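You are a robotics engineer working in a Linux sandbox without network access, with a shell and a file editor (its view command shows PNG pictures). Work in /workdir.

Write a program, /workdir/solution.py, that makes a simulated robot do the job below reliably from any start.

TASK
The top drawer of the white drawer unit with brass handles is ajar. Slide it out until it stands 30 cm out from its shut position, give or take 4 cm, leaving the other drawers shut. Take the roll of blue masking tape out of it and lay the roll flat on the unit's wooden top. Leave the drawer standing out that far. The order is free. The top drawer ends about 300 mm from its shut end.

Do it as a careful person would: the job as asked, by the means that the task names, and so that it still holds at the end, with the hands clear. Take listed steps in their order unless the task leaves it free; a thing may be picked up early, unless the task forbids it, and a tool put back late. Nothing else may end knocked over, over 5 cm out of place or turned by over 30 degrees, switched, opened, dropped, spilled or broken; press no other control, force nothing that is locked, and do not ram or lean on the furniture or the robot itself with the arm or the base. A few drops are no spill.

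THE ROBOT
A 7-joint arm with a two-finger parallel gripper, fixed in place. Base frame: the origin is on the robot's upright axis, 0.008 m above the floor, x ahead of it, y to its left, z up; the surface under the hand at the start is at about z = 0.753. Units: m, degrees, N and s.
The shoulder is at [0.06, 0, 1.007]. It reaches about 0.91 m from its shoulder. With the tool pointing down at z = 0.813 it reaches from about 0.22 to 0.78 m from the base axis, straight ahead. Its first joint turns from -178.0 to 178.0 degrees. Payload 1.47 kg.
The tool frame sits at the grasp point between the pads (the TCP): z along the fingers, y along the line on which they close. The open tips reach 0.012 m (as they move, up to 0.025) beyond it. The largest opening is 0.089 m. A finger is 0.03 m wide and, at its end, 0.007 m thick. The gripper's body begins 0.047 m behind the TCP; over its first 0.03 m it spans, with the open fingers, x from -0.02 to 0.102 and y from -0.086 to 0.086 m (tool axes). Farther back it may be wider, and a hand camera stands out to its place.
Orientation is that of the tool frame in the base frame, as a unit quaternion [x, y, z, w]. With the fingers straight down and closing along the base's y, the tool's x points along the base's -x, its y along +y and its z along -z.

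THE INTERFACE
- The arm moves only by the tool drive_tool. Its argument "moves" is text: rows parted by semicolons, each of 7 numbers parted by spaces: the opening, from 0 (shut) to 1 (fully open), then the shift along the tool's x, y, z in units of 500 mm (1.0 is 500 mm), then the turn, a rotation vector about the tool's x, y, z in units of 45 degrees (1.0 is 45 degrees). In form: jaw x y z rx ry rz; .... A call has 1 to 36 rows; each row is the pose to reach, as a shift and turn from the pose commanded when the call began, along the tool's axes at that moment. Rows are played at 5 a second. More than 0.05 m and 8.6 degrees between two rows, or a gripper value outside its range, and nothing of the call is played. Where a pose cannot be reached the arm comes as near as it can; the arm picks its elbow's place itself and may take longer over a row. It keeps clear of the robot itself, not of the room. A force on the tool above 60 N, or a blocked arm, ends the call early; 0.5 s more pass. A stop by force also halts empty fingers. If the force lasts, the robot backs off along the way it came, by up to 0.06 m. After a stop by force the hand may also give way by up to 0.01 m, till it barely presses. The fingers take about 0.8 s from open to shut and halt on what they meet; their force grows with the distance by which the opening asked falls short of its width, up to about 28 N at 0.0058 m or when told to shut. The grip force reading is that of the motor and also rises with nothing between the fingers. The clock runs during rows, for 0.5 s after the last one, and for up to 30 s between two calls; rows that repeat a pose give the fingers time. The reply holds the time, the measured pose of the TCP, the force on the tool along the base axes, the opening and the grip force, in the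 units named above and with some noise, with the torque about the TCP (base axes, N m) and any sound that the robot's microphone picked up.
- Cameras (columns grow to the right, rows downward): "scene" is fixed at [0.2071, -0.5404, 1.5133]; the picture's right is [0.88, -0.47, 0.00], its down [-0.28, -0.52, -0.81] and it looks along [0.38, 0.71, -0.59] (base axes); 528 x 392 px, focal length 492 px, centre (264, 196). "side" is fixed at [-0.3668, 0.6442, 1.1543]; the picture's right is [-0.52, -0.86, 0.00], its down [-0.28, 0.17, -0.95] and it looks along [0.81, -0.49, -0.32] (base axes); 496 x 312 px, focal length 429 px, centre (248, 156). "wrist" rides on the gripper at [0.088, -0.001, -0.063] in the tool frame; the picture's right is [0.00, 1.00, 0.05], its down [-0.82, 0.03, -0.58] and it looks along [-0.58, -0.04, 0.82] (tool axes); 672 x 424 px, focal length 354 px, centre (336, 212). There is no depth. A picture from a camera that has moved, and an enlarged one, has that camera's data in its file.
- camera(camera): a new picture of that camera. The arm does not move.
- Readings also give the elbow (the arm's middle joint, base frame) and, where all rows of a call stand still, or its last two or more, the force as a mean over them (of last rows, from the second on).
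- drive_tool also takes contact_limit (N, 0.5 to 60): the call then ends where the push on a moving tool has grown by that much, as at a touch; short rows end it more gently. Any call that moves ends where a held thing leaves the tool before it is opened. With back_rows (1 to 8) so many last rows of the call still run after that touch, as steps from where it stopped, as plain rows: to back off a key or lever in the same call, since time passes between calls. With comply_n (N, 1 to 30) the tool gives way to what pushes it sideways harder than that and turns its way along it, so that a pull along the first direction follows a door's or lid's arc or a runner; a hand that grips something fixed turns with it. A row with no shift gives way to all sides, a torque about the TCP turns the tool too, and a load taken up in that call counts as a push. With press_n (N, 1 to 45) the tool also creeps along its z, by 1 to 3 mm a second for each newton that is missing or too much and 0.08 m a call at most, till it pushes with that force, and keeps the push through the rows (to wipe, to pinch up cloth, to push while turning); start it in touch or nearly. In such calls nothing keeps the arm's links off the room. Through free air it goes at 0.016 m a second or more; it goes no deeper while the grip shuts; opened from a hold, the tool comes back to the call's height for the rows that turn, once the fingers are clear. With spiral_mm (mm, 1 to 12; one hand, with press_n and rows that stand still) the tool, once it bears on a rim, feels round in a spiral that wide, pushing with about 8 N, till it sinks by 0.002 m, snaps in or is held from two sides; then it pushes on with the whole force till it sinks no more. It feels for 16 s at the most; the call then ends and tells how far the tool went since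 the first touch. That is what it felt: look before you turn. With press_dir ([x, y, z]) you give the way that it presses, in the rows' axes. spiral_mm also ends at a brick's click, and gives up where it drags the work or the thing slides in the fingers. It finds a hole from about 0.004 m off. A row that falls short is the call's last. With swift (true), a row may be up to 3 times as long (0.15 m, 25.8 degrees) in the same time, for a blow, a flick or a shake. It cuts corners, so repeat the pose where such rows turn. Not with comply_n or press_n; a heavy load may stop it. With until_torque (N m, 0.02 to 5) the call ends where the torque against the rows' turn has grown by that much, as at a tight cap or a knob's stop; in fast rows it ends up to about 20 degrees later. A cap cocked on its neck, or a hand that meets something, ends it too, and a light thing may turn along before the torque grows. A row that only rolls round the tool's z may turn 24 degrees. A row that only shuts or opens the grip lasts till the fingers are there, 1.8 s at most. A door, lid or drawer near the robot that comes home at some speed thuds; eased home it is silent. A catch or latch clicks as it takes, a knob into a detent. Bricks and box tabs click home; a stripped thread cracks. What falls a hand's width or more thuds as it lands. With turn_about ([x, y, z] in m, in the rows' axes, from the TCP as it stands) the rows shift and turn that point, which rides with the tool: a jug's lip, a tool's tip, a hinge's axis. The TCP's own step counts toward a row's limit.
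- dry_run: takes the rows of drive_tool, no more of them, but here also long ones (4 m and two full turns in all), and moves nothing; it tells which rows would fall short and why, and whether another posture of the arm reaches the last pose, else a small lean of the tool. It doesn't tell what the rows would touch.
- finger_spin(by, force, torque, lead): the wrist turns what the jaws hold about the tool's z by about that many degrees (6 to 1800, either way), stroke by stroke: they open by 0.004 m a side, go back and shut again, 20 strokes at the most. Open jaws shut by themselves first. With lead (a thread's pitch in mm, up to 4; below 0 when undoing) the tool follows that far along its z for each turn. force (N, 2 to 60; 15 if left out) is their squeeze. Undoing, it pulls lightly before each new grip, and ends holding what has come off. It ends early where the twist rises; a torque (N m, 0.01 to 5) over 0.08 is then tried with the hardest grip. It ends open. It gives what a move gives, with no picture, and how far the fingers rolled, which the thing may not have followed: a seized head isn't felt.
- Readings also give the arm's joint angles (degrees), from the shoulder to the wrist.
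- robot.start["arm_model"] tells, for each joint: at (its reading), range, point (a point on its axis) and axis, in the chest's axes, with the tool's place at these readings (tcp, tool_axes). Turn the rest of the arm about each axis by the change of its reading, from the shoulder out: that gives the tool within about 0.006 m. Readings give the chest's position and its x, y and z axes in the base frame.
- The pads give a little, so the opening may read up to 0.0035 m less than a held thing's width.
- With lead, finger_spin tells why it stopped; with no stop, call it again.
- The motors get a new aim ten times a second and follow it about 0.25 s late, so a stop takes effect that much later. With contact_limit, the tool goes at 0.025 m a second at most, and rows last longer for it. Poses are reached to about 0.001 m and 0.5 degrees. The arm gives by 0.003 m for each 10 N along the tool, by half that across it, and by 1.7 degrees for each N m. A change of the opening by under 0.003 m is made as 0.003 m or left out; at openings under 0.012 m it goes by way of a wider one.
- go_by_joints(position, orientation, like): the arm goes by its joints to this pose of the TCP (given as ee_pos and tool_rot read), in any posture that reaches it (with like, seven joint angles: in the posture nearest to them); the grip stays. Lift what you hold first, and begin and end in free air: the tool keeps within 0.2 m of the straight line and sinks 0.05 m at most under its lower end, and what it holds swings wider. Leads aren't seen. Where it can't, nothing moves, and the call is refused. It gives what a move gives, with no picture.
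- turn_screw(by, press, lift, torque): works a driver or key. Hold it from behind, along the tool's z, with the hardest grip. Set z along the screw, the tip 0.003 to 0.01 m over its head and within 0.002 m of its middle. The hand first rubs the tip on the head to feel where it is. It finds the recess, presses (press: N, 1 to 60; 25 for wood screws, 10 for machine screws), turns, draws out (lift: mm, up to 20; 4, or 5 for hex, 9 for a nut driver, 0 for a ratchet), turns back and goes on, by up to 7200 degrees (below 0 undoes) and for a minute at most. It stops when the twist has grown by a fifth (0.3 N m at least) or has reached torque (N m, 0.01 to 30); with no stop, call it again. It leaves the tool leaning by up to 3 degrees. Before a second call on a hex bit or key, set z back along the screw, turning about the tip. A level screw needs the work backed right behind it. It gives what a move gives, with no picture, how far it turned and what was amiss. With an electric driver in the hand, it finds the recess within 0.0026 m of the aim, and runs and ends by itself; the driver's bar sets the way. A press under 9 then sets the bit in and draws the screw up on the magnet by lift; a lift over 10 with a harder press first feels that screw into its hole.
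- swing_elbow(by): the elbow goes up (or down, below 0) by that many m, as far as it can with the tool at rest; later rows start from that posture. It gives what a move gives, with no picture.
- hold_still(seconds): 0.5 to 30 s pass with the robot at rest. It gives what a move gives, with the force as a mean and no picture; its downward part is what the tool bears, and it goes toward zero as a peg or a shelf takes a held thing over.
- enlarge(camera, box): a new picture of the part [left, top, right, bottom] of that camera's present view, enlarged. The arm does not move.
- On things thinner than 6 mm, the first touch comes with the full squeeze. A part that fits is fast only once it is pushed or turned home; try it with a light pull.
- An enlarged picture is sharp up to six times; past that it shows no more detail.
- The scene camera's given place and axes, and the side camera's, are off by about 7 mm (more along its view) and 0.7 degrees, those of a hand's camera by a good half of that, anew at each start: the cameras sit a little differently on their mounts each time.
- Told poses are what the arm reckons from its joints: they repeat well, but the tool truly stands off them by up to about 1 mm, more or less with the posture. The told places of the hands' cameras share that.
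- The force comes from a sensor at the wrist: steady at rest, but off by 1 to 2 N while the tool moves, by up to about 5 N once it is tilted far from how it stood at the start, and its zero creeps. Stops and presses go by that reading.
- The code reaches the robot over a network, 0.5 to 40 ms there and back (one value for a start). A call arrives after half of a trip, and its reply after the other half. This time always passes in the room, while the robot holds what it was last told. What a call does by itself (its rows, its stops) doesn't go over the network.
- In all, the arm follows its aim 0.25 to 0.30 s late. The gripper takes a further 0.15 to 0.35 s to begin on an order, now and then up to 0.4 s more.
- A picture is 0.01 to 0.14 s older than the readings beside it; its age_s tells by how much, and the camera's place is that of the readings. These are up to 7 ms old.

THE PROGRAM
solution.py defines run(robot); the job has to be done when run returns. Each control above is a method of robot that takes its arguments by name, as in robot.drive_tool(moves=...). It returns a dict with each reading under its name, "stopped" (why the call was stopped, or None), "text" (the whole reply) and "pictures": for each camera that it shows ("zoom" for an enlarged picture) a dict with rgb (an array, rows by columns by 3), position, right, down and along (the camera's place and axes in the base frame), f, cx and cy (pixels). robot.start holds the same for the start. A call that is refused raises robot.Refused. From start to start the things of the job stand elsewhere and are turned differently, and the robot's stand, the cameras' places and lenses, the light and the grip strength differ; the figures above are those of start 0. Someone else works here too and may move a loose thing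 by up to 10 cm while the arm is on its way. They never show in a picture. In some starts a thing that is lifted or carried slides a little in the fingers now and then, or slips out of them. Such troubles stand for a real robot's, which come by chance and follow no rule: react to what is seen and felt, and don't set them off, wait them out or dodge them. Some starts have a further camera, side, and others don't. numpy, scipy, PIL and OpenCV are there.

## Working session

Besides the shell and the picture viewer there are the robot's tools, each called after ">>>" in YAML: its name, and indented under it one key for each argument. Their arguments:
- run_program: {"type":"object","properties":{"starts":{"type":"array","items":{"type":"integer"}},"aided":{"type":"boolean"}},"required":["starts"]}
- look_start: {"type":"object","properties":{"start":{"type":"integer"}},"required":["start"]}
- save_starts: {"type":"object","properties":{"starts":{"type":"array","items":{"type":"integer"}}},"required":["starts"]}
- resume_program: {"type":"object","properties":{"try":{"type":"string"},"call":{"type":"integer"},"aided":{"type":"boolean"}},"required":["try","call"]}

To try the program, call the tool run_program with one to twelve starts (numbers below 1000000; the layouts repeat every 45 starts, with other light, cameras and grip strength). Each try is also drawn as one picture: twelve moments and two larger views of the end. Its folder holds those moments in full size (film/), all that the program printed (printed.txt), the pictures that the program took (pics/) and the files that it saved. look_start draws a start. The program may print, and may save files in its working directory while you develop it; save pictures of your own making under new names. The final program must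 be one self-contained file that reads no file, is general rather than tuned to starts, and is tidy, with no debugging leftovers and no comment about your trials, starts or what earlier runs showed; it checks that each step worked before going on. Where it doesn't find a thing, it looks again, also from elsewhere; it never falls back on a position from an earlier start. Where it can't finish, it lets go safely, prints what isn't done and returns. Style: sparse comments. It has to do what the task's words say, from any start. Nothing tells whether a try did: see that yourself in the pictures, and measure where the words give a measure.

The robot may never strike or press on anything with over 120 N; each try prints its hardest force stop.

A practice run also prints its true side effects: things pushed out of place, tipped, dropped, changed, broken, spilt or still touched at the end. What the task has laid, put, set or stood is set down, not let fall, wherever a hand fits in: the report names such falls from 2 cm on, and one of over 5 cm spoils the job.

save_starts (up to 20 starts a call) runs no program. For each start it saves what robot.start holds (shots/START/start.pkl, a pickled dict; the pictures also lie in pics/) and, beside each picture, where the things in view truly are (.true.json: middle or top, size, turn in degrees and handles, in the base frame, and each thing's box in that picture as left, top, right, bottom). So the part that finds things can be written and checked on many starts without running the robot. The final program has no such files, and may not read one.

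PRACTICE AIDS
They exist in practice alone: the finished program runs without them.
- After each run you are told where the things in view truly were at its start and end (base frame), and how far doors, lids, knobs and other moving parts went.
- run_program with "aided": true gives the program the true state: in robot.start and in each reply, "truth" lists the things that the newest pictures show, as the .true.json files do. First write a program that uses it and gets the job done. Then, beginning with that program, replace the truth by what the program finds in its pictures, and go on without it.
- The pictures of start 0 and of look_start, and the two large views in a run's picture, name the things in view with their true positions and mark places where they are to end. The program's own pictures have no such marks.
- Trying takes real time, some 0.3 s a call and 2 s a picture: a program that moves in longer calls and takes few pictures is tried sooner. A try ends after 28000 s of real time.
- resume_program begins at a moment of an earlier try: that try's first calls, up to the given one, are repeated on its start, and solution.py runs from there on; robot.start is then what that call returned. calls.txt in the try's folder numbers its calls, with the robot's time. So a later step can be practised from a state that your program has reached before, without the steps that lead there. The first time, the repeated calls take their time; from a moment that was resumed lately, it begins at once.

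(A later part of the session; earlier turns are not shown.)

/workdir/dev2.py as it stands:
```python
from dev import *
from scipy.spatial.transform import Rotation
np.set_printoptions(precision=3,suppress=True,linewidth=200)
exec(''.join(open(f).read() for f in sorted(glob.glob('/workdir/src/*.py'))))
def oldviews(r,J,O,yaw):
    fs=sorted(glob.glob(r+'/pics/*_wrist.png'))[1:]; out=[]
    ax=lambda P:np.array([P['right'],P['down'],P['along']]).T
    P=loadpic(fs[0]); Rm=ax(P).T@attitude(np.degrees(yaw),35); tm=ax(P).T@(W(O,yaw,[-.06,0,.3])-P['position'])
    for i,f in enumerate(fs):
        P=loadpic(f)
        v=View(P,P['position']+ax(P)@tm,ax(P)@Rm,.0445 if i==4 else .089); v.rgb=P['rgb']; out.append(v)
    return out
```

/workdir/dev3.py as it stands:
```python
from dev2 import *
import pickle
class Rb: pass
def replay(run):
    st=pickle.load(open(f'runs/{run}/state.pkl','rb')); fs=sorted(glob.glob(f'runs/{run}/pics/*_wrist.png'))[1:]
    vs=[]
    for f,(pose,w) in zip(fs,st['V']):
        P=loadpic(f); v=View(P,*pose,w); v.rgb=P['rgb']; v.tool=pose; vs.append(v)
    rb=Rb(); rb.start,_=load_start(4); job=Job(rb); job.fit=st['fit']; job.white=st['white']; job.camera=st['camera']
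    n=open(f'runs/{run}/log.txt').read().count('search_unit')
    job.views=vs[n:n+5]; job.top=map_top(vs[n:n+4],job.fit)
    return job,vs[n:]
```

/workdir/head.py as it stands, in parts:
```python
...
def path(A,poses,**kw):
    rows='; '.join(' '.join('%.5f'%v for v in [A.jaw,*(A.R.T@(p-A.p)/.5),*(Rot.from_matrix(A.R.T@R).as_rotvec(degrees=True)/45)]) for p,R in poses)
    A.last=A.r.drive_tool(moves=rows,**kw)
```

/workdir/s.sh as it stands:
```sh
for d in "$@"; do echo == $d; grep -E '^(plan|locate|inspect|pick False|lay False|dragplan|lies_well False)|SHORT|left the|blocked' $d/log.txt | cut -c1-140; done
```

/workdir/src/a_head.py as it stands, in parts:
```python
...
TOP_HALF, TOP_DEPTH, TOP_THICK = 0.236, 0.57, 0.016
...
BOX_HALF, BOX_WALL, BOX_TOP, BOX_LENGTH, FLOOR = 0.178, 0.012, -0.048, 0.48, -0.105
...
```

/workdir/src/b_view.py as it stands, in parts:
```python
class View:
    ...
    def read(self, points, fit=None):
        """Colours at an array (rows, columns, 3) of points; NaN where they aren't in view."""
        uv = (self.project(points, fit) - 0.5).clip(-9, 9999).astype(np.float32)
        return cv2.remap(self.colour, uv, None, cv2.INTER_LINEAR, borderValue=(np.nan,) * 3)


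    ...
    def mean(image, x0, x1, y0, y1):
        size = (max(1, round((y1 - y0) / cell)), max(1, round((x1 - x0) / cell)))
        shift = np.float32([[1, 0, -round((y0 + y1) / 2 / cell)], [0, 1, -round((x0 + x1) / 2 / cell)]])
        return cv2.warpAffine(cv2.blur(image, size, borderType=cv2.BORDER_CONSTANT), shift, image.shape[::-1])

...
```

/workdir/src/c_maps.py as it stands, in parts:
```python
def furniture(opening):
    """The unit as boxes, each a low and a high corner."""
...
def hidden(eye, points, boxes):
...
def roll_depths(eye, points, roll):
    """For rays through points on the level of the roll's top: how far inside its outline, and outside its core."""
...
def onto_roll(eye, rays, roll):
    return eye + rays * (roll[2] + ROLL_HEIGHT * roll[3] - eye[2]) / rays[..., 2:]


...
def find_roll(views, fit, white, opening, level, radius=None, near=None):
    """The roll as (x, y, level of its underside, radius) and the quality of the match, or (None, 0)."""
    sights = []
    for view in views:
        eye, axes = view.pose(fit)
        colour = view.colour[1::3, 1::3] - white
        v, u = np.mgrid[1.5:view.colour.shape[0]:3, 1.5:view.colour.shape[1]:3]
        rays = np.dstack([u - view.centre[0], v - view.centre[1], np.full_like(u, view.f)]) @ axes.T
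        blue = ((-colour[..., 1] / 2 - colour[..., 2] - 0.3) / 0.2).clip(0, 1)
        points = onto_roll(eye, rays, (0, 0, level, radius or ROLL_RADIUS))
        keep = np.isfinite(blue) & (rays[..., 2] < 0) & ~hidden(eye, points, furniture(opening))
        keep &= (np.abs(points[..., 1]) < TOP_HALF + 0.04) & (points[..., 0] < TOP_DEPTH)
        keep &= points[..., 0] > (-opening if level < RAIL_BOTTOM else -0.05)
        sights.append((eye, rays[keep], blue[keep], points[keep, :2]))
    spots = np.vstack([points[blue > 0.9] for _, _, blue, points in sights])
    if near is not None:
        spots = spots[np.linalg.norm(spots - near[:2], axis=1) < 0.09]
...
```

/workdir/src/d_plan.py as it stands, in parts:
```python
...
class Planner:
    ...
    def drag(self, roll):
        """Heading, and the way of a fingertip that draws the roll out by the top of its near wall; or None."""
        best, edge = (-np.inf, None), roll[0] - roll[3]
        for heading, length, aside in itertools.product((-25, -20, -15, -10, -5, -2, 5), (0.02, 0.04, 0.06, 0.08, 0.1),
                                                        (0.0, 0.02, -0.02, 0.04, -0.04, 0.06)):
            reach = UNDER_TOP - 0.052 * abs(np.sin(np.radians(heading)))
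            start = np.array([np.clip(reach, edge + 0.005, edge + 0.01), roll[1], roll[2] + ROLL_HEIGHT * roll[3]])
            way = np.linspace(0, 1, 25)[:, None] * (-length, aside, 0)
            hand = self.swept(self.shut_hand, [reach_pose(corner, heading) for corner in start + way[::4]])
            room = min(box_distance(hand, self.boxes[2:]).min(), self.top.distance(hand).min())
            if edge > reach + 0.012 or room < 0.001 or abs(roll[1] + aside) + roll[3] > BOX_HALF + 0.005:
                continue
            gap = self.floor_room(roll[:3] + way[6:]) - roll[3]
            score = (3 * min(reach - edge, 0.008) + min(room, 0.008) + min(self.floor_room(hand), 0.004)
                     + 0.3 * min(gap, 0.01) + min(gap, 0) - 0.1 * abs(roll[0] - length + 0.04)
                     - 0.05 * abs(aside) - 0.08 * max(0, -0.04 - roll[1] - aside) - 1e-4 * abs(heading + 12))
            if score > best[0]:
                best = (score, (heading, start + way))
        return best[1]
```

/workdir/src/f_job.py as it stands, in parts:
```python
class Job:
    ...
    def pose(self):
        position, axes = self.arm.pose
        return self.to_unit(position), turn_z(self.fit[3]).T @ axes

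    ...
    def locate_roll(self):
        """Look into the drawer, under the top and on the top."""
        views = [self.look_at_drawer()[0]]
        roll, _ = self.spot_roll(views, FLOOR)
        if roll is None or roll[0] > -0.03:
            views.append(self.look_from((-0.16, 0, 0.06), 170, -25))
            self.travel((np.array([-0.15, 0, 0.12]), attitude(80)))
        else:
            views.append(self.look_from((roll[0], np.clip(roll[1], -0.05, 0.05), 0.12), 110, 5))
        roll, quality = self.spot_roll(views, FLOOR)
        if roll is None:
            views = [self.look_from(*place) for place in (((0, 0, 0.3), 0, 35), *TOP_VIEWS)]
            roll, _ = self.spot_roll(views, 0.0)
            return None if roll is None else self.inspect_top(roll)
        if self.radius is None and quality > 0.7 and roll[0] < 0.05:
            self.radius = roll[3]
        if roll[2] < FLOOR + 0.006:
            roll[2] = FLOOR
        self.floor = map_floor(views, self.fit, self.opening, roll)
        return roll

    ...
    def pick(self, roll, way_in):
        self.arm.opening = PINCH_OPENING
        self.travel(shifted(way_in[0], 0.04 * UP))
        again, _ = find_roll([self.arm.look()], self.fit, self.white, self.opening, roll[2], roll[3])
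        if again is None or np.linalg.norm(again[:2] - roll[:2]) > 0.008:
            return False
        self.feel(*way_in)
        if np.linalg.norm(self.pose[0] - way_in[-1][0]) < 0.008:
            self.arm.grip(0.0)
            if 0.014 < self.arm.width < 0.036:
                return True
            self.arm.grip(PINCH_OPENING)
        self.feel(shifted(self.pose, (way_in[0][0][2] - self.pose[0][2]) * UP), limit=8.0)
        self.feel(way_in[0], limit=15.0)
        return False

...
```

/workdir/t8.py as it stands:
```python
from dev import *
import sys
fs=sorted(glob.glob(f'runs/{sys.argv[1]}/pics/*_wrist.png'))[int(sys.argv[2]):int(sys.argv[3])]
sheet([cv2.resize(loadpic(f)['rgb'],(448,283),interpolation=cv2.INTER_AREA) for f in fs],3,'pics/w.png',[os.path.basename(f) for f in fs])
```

View /workdir/pics/w.png

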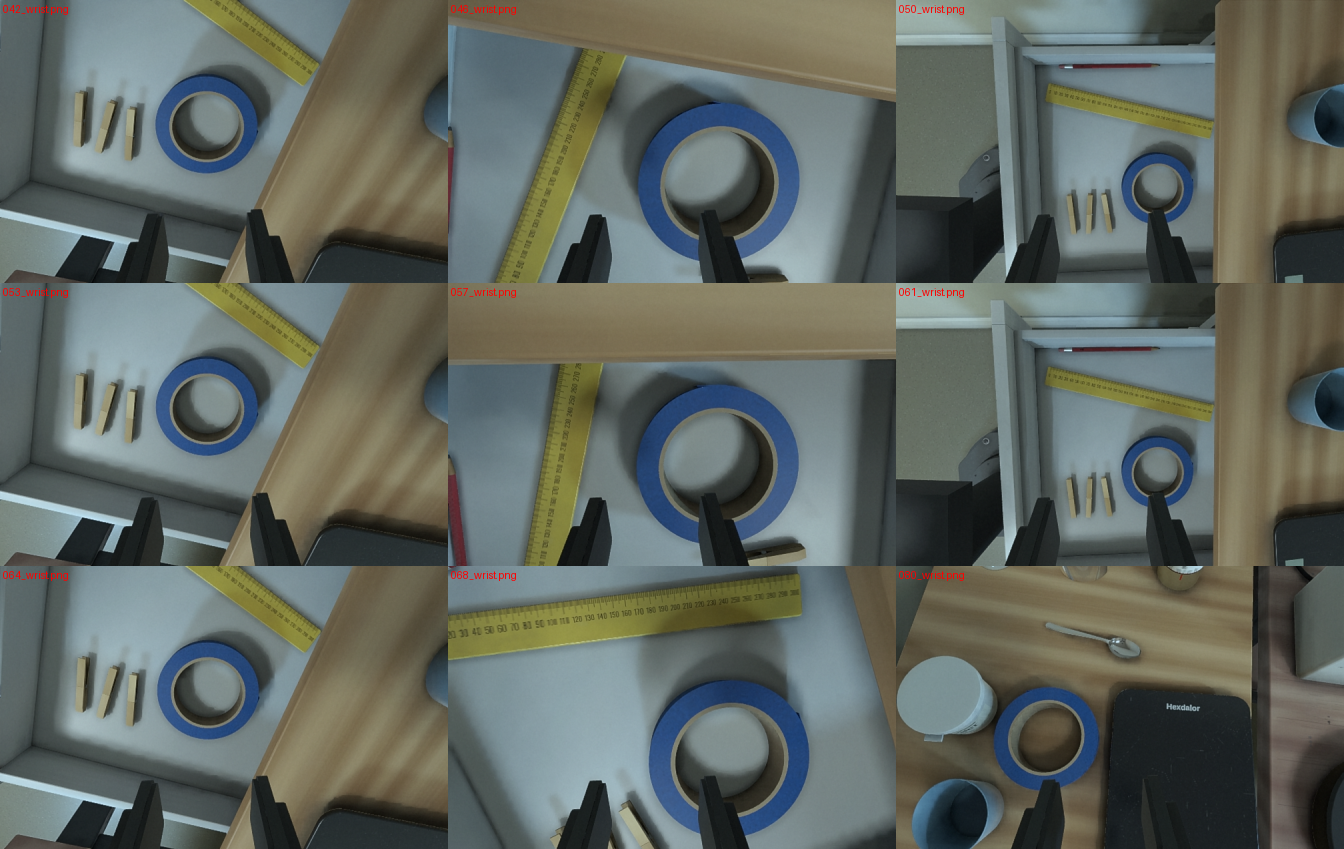

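```bash
cd /workdir && cat > t27.py <<'E'
from dev3 import *
import sys,re
from multiprocessing import Pool
def cases(run):
    job,vs=replay(run); L=open(f'runs/{run}/log.txt').read().split('\n'); n=sum('search_unit' in l for l in L)
    out=[]; pics=[]; last=None; op=.3
    for i,l in enumerate(L):
        m=re.search(r'opening (0\.\d+) ',l)
        if m and not l.startswith(' seen'): op=float(m[1])
        if l.startswith('  pic'): pics.append(int(l.split()[1])-1-n)
        m=re.match(r'(locate_roll|inspect_top) \[(.*?)\]',l)
        if m:
            last=np.array(m[2].split(),float); out.append((m[1],pics[-2:],last,op))
        if l.startswith('plan (') :
            k=next((j for j in range(i,len(L)) if L[j].startswith('  pic')),None)
            if k: out.append(('pick',[int(L[k].split()[1])-1-n],last,op))
    return job,vs,out
def one(run):
    job,vs,out=cases(run); rows=[]
    for kind,ps,roll,op in out:
        for p in ps:
            view=vs[p]; eye,axes=view.pose(job.fit); c=view.colour[1::3,1::3]-job.white
            v,u=np.mgrid[1.5:view.colour.shape[0]:3,1.5:view.colour.shape[1]:3]
            rays=np.dstack([u-view.centre[0],v-view.centre[1],np.full_like(u,view.f)])@axes.T
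            b=-c[...,1]/2-c[...,2]; pts=onto_roll(eye,rays,roll); d=np.minimum(*roll_depths(eye,pts,roll))
            keep=np.isfinite(b)&(rays[...,2]<0)&~hidden(eye,pts,furniture(op))&(np.abs(pts[...,1])<TOP_HALF+.04)&(pts[...,0]>-op)&(pts[...,0]<.5)
            i=keep&(d>.004); o=keep&(d<-.008)
            if i.sum()>30: rows.append((run,kind,p,*np.percentile(b[i],[10,50,90]),*np.percentile(b[o],[50,99,99.9]),np.median(c[i][:,1]),np.median(c[i][:,2])))
    return rows
if __name__=='__main__':
    runs=[os.path.basename(os.path.dirname(f)) for f in sorted(glob.glob('runs/02[2-9]*/state.pkl')) if '024' not in f]
    with Pool(2) as P: R=sum(P.map(one,runs,1),[])
    pickle.dump(R,open('blue.pkl','wb'))
    for run in runs:
        r=[x for x in R if x[0]==run and x[4]>.2]
        if not r: continue
        a=np.array([x[3:] for x in r]); dr=np.array([x[3:] for x in r if x[1]!='inspect_top'])
        print(run,'in p10 %.2f med %.2f..%.2f | out drawer p99.9 %.2f  all %.2f | warm %.2f green %.2f'%(a[:,0].min(),a[:,1].min(),a[:,1].max(),dr[:,5].max(),a[:,5].max(),a[:,6].mean(),a[:,7].mean()))
E
export OMP_NUM_THREADS=1 OPENBLAS_NUM_THREADS=1; time python t27.py
```

```text
022_start4 in p10 0.48 med 0.51..0.56 | out drawer p99.9 0.09  all 0.28 | warm -0.95 green -0.07
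023_start0 in p10 0.41 med 0.52..0.58 | out drawer p99.9 0.12  all 0.17 | warm -0.95 green -0.07
023_start12 in p10 0.41 med 0.50..0.55 | out drawer p99.9 0.08  all 0.21 | warm -0.85 green -0.10
023_start17 in p10 -0.03 med 0.51..0.57 | out drawer p99.9 0.11  all 0.18 | warm -0.87 green -0.11
023_start3 in p10 0.28 med 0.51..0.53 | out drawer p99.9 0.12  all 0.12 | warm -0.93 green -0.06
023_start6 in p10 0.44 med 0.47..0.52 | out drawer p99.9 0.19  all 0.25 | warm -0.79 green -0.09
023_start7 in p10 0.44 med 0.52..0.53 | out drawer p99.9 0.08  all 0.19 | warm -0.91 green -0.06
025_start13 in p10 0.16 med 0.50..0.59 | out drawer p99.9 0.10  all 0.24 | warm -0.89 green -0.11
025_start19 in p10 0.32 med 0.53..0.58 | out drawer p99.9 0.09  all 0.26 | warm -0.87 green -0.12
025_start20 in p10 -0.16 med 0.50..0.56 | out drawer p99.9 0.24  all 0.24 | warm -0.90 green -0.09
025_start3 in p10 0.27 med 0.52..0.60 | out drawer p99.9 0.12  all 0.26 | warm -0.99 green -0.08
025_start6 in p10 0.35 med 0.46..0.51 | out drawer p99.9 0.14  all 0.25 | warm -0.78 green -0.09
025_start9 in p10 0.25 med 0.51..0.58 | out drawer p99.9 0.13  all 0.23 | warm -1.01 green -0.05
026_start19 in p10 0.32 med 0.53..0.58 | out drawer p99.9 0.09  all 0.26 | warm -0.86 green -0.12
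026_start54 in p10 0.20 med 0.49..0.61 | out drawer p99.9 0.11  all 0.24 | warm -0.99 green -0.06
027_start1 in p10 0.45 med 0.50..0.55 | out drawer p99.9 0.16  all 0.27 | warm -0.97 green -0.05
027_start21 in p10 0.50 med 0.57..0.62 | out drawer p99.9 0.10  all 0.10 | warm -0.91 green -0.13
027_start22 in p10 0.43 med 0.47..0.51 | out drawer p99.9 0.11  all 0.31 | warm -0.88 green -0.05
027_start23 in p10 0.40 med 0.50..0.54 | out drawer p99.9 0.09  all 0.24 | warm -0.89 green -0.08
027_start24 in p10 0.31 med 0.57..0.60 | out drawer p99.9 0.16  all 0.30 | warm -0.85 green -0.15
027_start25 in p10 0.17 med 0.46..0.50 | out drawer p99.9 0.20  all 0.22 | warm -0.80 green -0.08
027_start26 in p10 0.27 med 0.54..0.63 | out drawer p99.9 0.12  all 0.19 | warm -1.02 green -0.07
027_start27 in p10 0.48 med 0.52..0.55 | out drawer p99.9 0.14  all 0.22 | warm -0.89 green -0.09
027_start28 in p10 0.55 med 0.60..0.64 | out drawer p99.9 0.10  all 0.26 | warm -0.94 green -0.14
027_start29 in p10 0.25 med 0.48..0.52 | out drawer p99.9 0.11  all 0.19 | warm -0.96 green -0.02
028_start14 in p10 0.14 med 0.57..0.62 | out drawer p99.9 0.11  all 0.23 | warm -1.03 green -0.07
028_start15 in p10 0.39 med 0.49..0.53 | out drawer p99.9 0.09  all 0.23 | warm -0.86 green -0.08
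028_start18 in p10 0.47 med 0.55..0.69 | out drawer p99.9 0.24  all 0.24 | warm -0.91 green -0.16
028_start2 in p10 0.40 med 0.46..0.49 | out drawer p99.9 0.22  all 0.22 | warm -0.78 green -0.09
028_start5 in p10 0.46 med 0.50..0.52 | out drawer p99.9 0.09  all 0.09 | warm -0.84 green -0.08
028_start8 in p10 0.42 med 0.55..0.59 | out drawer p99.9 0.09  all 0.25 | warm -0.99 green -0.07
029_start10 in p10 0.44 med 0.50..0.53 | out drawer p99.9 0.09  all 0.21 | warm -0.96 green -0.03
029_start11 in p10 0.36 med 0.52..0.55 | out drawer p99.9 0.13  all 0.29 | warm -0.91 green -0.08
029_start16 in p10 0.41 med 0.54..0.58 | out drawer p99.9 0.14  all 0.29 | warm -0.93 green -0.10
029_start45 in p10 0.37 med 0.44..0.48 | out drawer p99.9 0.23  all 0.29 | warm -0.86 green -0.04
029_start47 in p10 0.45 med 0.48..0.50 | out drawer p99.9 0.07  all 0.22 | warm -0.85 green -0.06
029_start5 in p10 0.39 med 0.50..0.54 | out drawer p99.9 0.08  all 0.08 | warm -0.85 green -0.08
029_start52 in p10 0.44 med 0.54..0.55 | out drawer p99.9 0.08  all 0.20 | warm -0.90 green -0.09
029_start53 in p10 0.44 med 0.49..0.53 | out drawer p99.9 0.11  all 0.28 | warm -1.01 green -0.01
029_start58 in p10 0.48 med 0.51..0.55 | out drawer p99.9 0.11  all 0.11 | warm -0.92 green -0.07
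029_start59 in p10 0.35 med 0.44..0.49 | out drawer p99.9 0.13  all 0.20 | warm -0.87 green -0.03
029_start60 in p10 0.45 med 0.49..0.54 | out drawer p99.9 0.09  all 0.22 | warm -0.85 green -0.09
029_start63 in p10 0.49 med 0.53..0.57 | out drawer p99.9 0.12  all 0.26 | warm -0.83 green -0.13
real	0m12.337s
user	0m21.908s
sys	0m1.229s
```

```bash
cd /workdir && sed -i 's|blue = ((-colour\[..., 1\] / 2 - colour\[..., 2\] - 0.3) / 0.2).clip(0, 1)|blue = ((-colour[..., 1] / 2 - colour[..., 2] - 0.25) / 0.13).clip(0, 1)|' src/c_maps.py && grep -n "blue = " src/c_maps.py && cat > t28.py <<'E'
from t27 import *
def one(run):
    job,vs,out=cases(run); rows=[]
    for kind,ps,roll,op in out:
        lvl=FLOOR if roll[2]<-.05 else 0.
        r,q=find_roll([vs[p] for p in ps],job.fit,job.white,op,lvl,roll[3] if kind=='pick' else None)
        rows.append((kind[0],q,np.linalg.norm(r[:2]-roll[:2]) if r is not None else 9,(r[3]-roll[3]) if r is not None else 9,(r[2]-lvl) if r is not None else 9))
    fp=find_roll(vs[:3],job.fit,job.white,.06,0.)[1], find_roll(vs[3:5],job.fit,job.white,.06,0.)[1]
    a=np.array([x[1:] for x in rows])
    return '%s n%2d q %.2f..%.2f  dxy %.1f  dR %.1f..%.1f dz %.1f..%.1f fp %s'%(run,len(a),a[:,0].min(),a[:,0].max(),a[:,1].max()*1e3,a[:,2].min()*1e3,a[:,2].max()*1e3,a[:,3].min()*1e3,a[:,3].max()*1e3,np.round(fp,2))
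runs=[os.path.basename(os.path.dirname(f)) for f in sorted(glob.glob('runs/0[23][0-9]*/state.pkl')) if '024' not in f and f>'runs/022']
with Pool(2) as P: print('\n'.join(P.map(one,sys.argv[1:] or runs,1)))
E
export OMP_NUM_THREADS=1 OPENBLAS_NUM_THREADS=1; time python t28.py
```

```text
123:        blue = ((-colour[..., 1] / 2 - colour[..., 2] - 0.25) / 0.13).clip(0, 1)
022_start4 n 3 q 0.88..0.90  dxy 1.1  dR -0.0..0.1 dz 0.0..1.9 fp [0. 0.]
023_start0 n 6 q 0.88..0.92  dxy 3.2  dR 0.3..1.5 dz -0.8..1.6 fp [0. 0.]
023_start12 n 3 q 0.86..0.88  dxy 1.1  dR 0.2..0.5 dz -0.6..0.6 fp [0. 0.]
023_start17 n 4 q 0.84..0.87  dxy 5.3  dR 0.6..1.2 dz -2.0..2.3 fp [0. 0.]
023_start3 n 2 q 0.81..0.83  dxy 0.9  dR -0.0..0.4 dz -2.0..-1.8 fp [0. 0.]
023_start6 n 7 q 0.85..0.89  dxy 1.4  dR 0.2..1.1 dz 0.0..1.4 fp [0. 0.]
023_start7 n 3 q 0.85..0.88  dxy 1.1  dR 0.1..0.3 dz -2.0..0.0 fp [0. 0.]
025_start13 n 4 q 0.88..0.90  dxy 4.7  dR -0.6..-0.3 dz -2.0..1.0 fp [0. 0.]
025_start19 n 8 q 0.84..0.89  dxy 0.8  dR 0.2..1.5 dz -2.0..4.3 fp [0. 0.]
025_start20 n 8 q 0.88..0.95  dxy 7.5  dR 0.2..0.7 dz 0.0..4.2 fp [0. 0.]
025_start3 n 6 q 0.82..0.92  dxy 1.5  dR -0.4..0.7 dz -2.0..1.0 fp [0. 0.]
025_start6 n 5 q 0.80..0.88  dxy 3.0  dR 0.5..1.1 dz -0.1..4.0 fp [0. 0.]
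025_start9 n10 q 0.82..0.92  dxy 2.7  dR 0.2..1.7 dz -2.0..3.6 fp [0. 0.]
026_start19 n 5 q 0.83..0.89  dxy 1.8  dR 0.2..1.6 dz -2.0..4.5 fp [0. 0.]
026_start54 n10 q 0.82..0.91  dxy 3.5  dR -0.5..0.7 dz -2.0..1.0 fp [0. 0.]
027_start1 n 5 q 0.86..0.89  dxy 2.2  dR 0.2..0.9 dz -1.7..0.8 fp [0. 0.]
027_start21 n 8 q 0.88..0.93  dxy 8.5  dR -1.5..1.3 dz -1.3..6.0 fp [0. 0.]
027_start22 n 4 q 0.86..0.90  dxy 3.1  dR 0.4..1.0 dz -1.5..3.2 fp [0. 0.]
027_start23 n 5 q 0.86..0.89  dxy 1.5  dR 0.2..0.8 dz -0.9..0.0 fp [0. 0.]
027_start24 n 3 q 0.87..0.89  dxy 5.3  dR 0.2..0.7 dz 0.0..1.8 fp [0. 0.]
027_start25 n 4 q 0.79..0.88  dxy 6.5  dR -0.7..0.8 dz -2.0..1.8 fp [0. 0.]
027_start26 n 8 q 0.83..0.92  dxy 5.1  dR -0.2..1.4 dz -2.0..0.0 fp [0. 0.]
027_start27 n 3 q 0.88..0.90  dxy 1.3  dR -0.2..0.6 dz -0.4..1.5 fp [0. 0.]
027_start28 n 3 q 0.89..0.90  dxy 0.6  dR 0.2..0.4 dz 0.0..0.6 fp [0. 0.]
027_start29 n 5 q 0.81..0.89  dxy 1.4  dR -0.3..0.7 dz -2.0..0.5 fp [0. 0.]
028_start14 n 5 q 0.88..0.90  dxy 5.8  dR 0.2..1.4 dz -2.0..4.7 fp [0. 0.]
028_start15 n 5 q 0.87..0.88  dxy 5.3  dR 0.5..0.8 dz 0.0..4.2 fp [0. 0.]
028_start18 n 7 q 0.69..0.93  dxy 3.3  dR -0.2..1.1 dz -0.6..16.2 fp [0. 0.]
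028_start2 n 9 q 0.82..0.89  dxy 3.7  dR -0.2..1.2 dz -2.0..0.0 fp [0. 0.]
028_start5 n 1 q 0.86..0.86  dxy 0.5  dR 0.0..0.0 dz -1.1..-1.1 fp [0. 0.]
028_start8 n 6 q 0.87..0.90  dxy 4.3  dR 0.2..1.1 dz -2.0..2.3 fp [0. 0.]
029_start10 n 5 q 0.87..0.89  dxy 3.3  dR 0.4..1.5 dz -1.5..3.5 fp [0. 0.]
029_start11 n 4 q 0.80..0.90  dxy 4.7  dR 0.3..2.3 dz -2.0..1.8 fp [0. 0.]
029_start16 n 5 q 0.86..0.90  dxy 3.9  dR 0.2..0.7 dz -2.0..1.3 fp [0. 0.]
029_start45 n 8 q 0.85..0.90  dxy 5.4  dR -2.9..2.7 dz -2.0..4.5 fp [0. 0.]
029_start47 n 3 q 0.86..0.89  dxy 0.5  dR 0.3..0.8 dz -0.5..0.2 fp [0. 0.]
029_start5 n 3 q 0.86..0.89  dxy 1.4  dR 0.2..0.9 dz -0.5..0.0 fp [0. 0.]
029_start52 n 3 q 0.86..0.89  dxy 1.2  dR -0.2..0.3 dz -2.0..0.5 fp [0. 0.]
029_start53 n 4 q 0.87..0.91  dxy 2.7  dR 0.5..1.2 dz -2.0..1.4 fp [0. 0.]
029_start58 n 3 q 0.87..0.89  dxy 1.1  dR 0.2..0.6 dz -2.0..0.7 fp [0. 0.]
029_start59 n 7 q 0.84..0.88  dxy 1.4  dR 0.3..0.7 dz 0.0..3.2 fp [0. 0.]
029_start60 n 3 q 0.85..0.89  dxy 2.0  dR 0.3..0.3 dz -0.2..2.7 fp [0. 0.]
029_start63 n 4 q 0.88..0.93  dxy 2.7  dR 0.6..0.9 dz 0.0..1.7 fp [0. 0.]
real	0m38.842s
user	1m15.510s
sys	0m0.594s
```

```bash
cd /workdir && cat > t29.py <<'E'
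from t27 import *
def one(run):
    job,vs,out=cases(run); rows=[]; rad=None
    for kind,ps,roll,op in out:
        lvl=FLOOR if roll[2]<-.05 else 0.
        if kind!='pick':
            last,q0=find_roll([vs[p] for p in ps],job.fit,job.white,op,lvl,rad)
            if rad is None and last[0]<.05: rad=last[3]
        else:
            r,q=find_roll([vs[p] for p in ps],job.fit,job.white,op,lvl,last[3])
            r3,q3=find_roll([vs[p] for p in (ps[0]-2,ps[0]-1,ps[0])],job.fit,job.white,op,lvl)
            d=r[:2]-last[:2]
            if np.linalg.norm(d)>.0035: rows.append('%s pic %d two %s close-two %s three-two %s'%(run,ps[0],np.round(last,3),np.round(d*1e3,1),np.round((r3-last)*1e3,1)))
    return rows
runs=[os.path.basename(os.path.dirname(f)) for f in sorted(glob.glob('runs/0[23][0-9]*/state.pkl')) if '024' not in f and f>'runs/022']
with Pool(2) as P: print('\n'.join(sum(P.map(one,sys.argv[1:] or runs,1),[])))
E
export OMP_NUM_THREADS=1 OPENBLAS_NUM_THREADS=1; python t29.py; sh s.sh runs/027_start21 runs/025_start20
```

```text
023_start17 pic 9 two [-0.043  0.    -0.101  0.058] close-two [ 1.6 -5.4] three-two [ 1.1 -3.3 -5.5  1.8]
025_start13 pic 9 two [-0.055 -0.029 -0.105  0.053] close-two [ 0.5 -5.3] three-two [ 0.1 -3.3 -1.7  0.6]
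025_start20 pic 11 two [-0.019 -0.061 -0.101  0.057] close-two [3.9 5.9] three-two [-0.8  2.9  3.  -0.4]
025_start20 pic 16 two [-0.019 -0.058 -0.101  0.058] close-two [1.1 5.7] three-two [-0.4  4.4  0.8 -0.6]
027_start24 pic 7 two [-0.101  0.019 -0.103  0.06 ] close-two [ 2.1 -4.5] three-two [ 1.  -2.1 -2.7  0.4]
027_start25 pic 9 two [-0.023 -0.052 -0.107  0.055] close-two [ 2.  -6.4] three-two [ 1.9 -4.9  0.   1.9]
027_start26 pic 17 two [-0.041  0.019 -0.103  0.057] close-two [-0.9 -5. ] three-two [-0.  -2.2 -4.5  1.2]
028_start14 pic 10 two [-0.161  0.03  -0.104  0.059] close-two [ 0.2 -5.4] three-two [ 0.1 -2.6 -3.3  1. ]
028_start15 pic 10 two [-0.064 -0.098 -0.103  0.06 ] close-two [2.6 3.8] three-two [ 0.6  1.6  3.7 -0.6]
028_start2 pic 7 two [-0.148  0.031 -0.106  0.055] close-two [ 0.1 -3.6] three-two [-0.2 -1.8 -0.9  0.4]
028_start8 pic 9 two [-0.008  0.05  -0.107  0.059] close-two [ 0.5 -3.5] three-two [ 0.6 -1.8  0.   0.8]
028_start8 pic 12 two [-0.131 -0.048 -0.103  0.058] close-two [ 2.  -3.2] three-two [ 0.9 -2.6 -4.1  1. ]
029_start11 pic 9 two [ 0.003 -0.034 -0.107  0.059] close-two [ 0.6 -4.2] three-two [ 0.4 -2.7  0.   0.3]
029_start16 pic 11 two [-0.025 -0.034 -0.107  0.059] close-two [-1.  -3.6] three-two [-0.4 -1.6  0.   0.3]
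029_start63 pic 9 two [-0.037 -0.099 -0.104  0.057] close-two [-2.8  3.1] three-two [-4.2  3.8  3.4 -0.7]
== runs/027_start21
locate_roll [ 0.053 -0.061 -0.105  0.058] opening 0.300 
locate_roll [ 0.006 -0.061 -0.105  0.06 ] opening 0.347 
plan None 0.6s
dragplan (-10, array([-0.044, -0.061, -0.079]), array([-0.084, -0.041, -0.079]))
locate_roll [-0.033 -0.04  -0.105  0.06 ] opening 0.347 
plan ((-20, 45), (0, 45), array([0.322, 0.084, 0.   , 0.06 ]), 'h 0.085') 0.6s
pick False opening 0.347 
locate_roll [ 0.031 -0.103 -0.105  0.06 ] opening 0.347 
plan None 0.4s
dragplan (-10, array([-0.019, -0.103, -0.079]), array([-0.099, -0.043, -0.079]))
locate_roll [-0.049 -0.04  -0.105  0.06 ] opening 0.347 
plan ((-20, 45), (0, 45), array([0.322, 0.084, 0.   , 0.06 ]), 'h 0.085') 0.6s
inspect_top [0.321 0.085 0.002 0.06 ] opening 0.347 
== runs/025_start20
locate_roll [ 0.046 -0.123 -0.105  0.057] opening 0.300 
locate_roll [ 0.027 -0.123 -0.105  0.057] opening 0.319 
plan None 0.4s
dragplan (-10, array([-0.019, -0.123, -0.08 ]), array([-0.061, -0.063, -0.08 ]))
locate_roll [-0.019 -0.061 -0.105  0.057] opening 0.319 
plan ((-50, 35), (30, 35), array([0.22 , 0.042, 0.   , 0.057]), 'h 0.045') 2.1s
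pick False opening 0.319 
locate_roll [ 0.047 -0.119 -0.105  0.057] opening 0.319 
plan None 0.4s
dragplan (-20, array([ 0.001, -0.119, -0.08 ]), array([-0.061, -0.059, -0.08 ]))
locate_roll [-0.019 -0.058 -0.105  0.057] opening 0.319 
plan ((-10, 35), (15, 35), array([0.262, 0.006, 0.   , 0.057]), 'h 0.045') 2.2s
inspect_top [0.26  0.005 0.003 0.057] opening 0.319 
```

```bash
cd /workdir && python - <<'E'
s=open('src/f_job.py').read()
s=s.replace("np.linalg.norm(again[:2] - roll[:2]) > 0.008","np.linalg.norm(again[:2] - roll[:2]) > 0.013")
open('src/f_job.py','w').write(s)
s=open('src/d_plan.py').read()
s=s.replace("- 0.1 * abs(roll[0] - length + 0.04)","- 0.1 * abs(max(roll[0], 0) + 0.04 - length)")
open('src/d_plan.py','w').write(s)
E
python t8.py 029_start45 9 24
```

```text
(no output)
```

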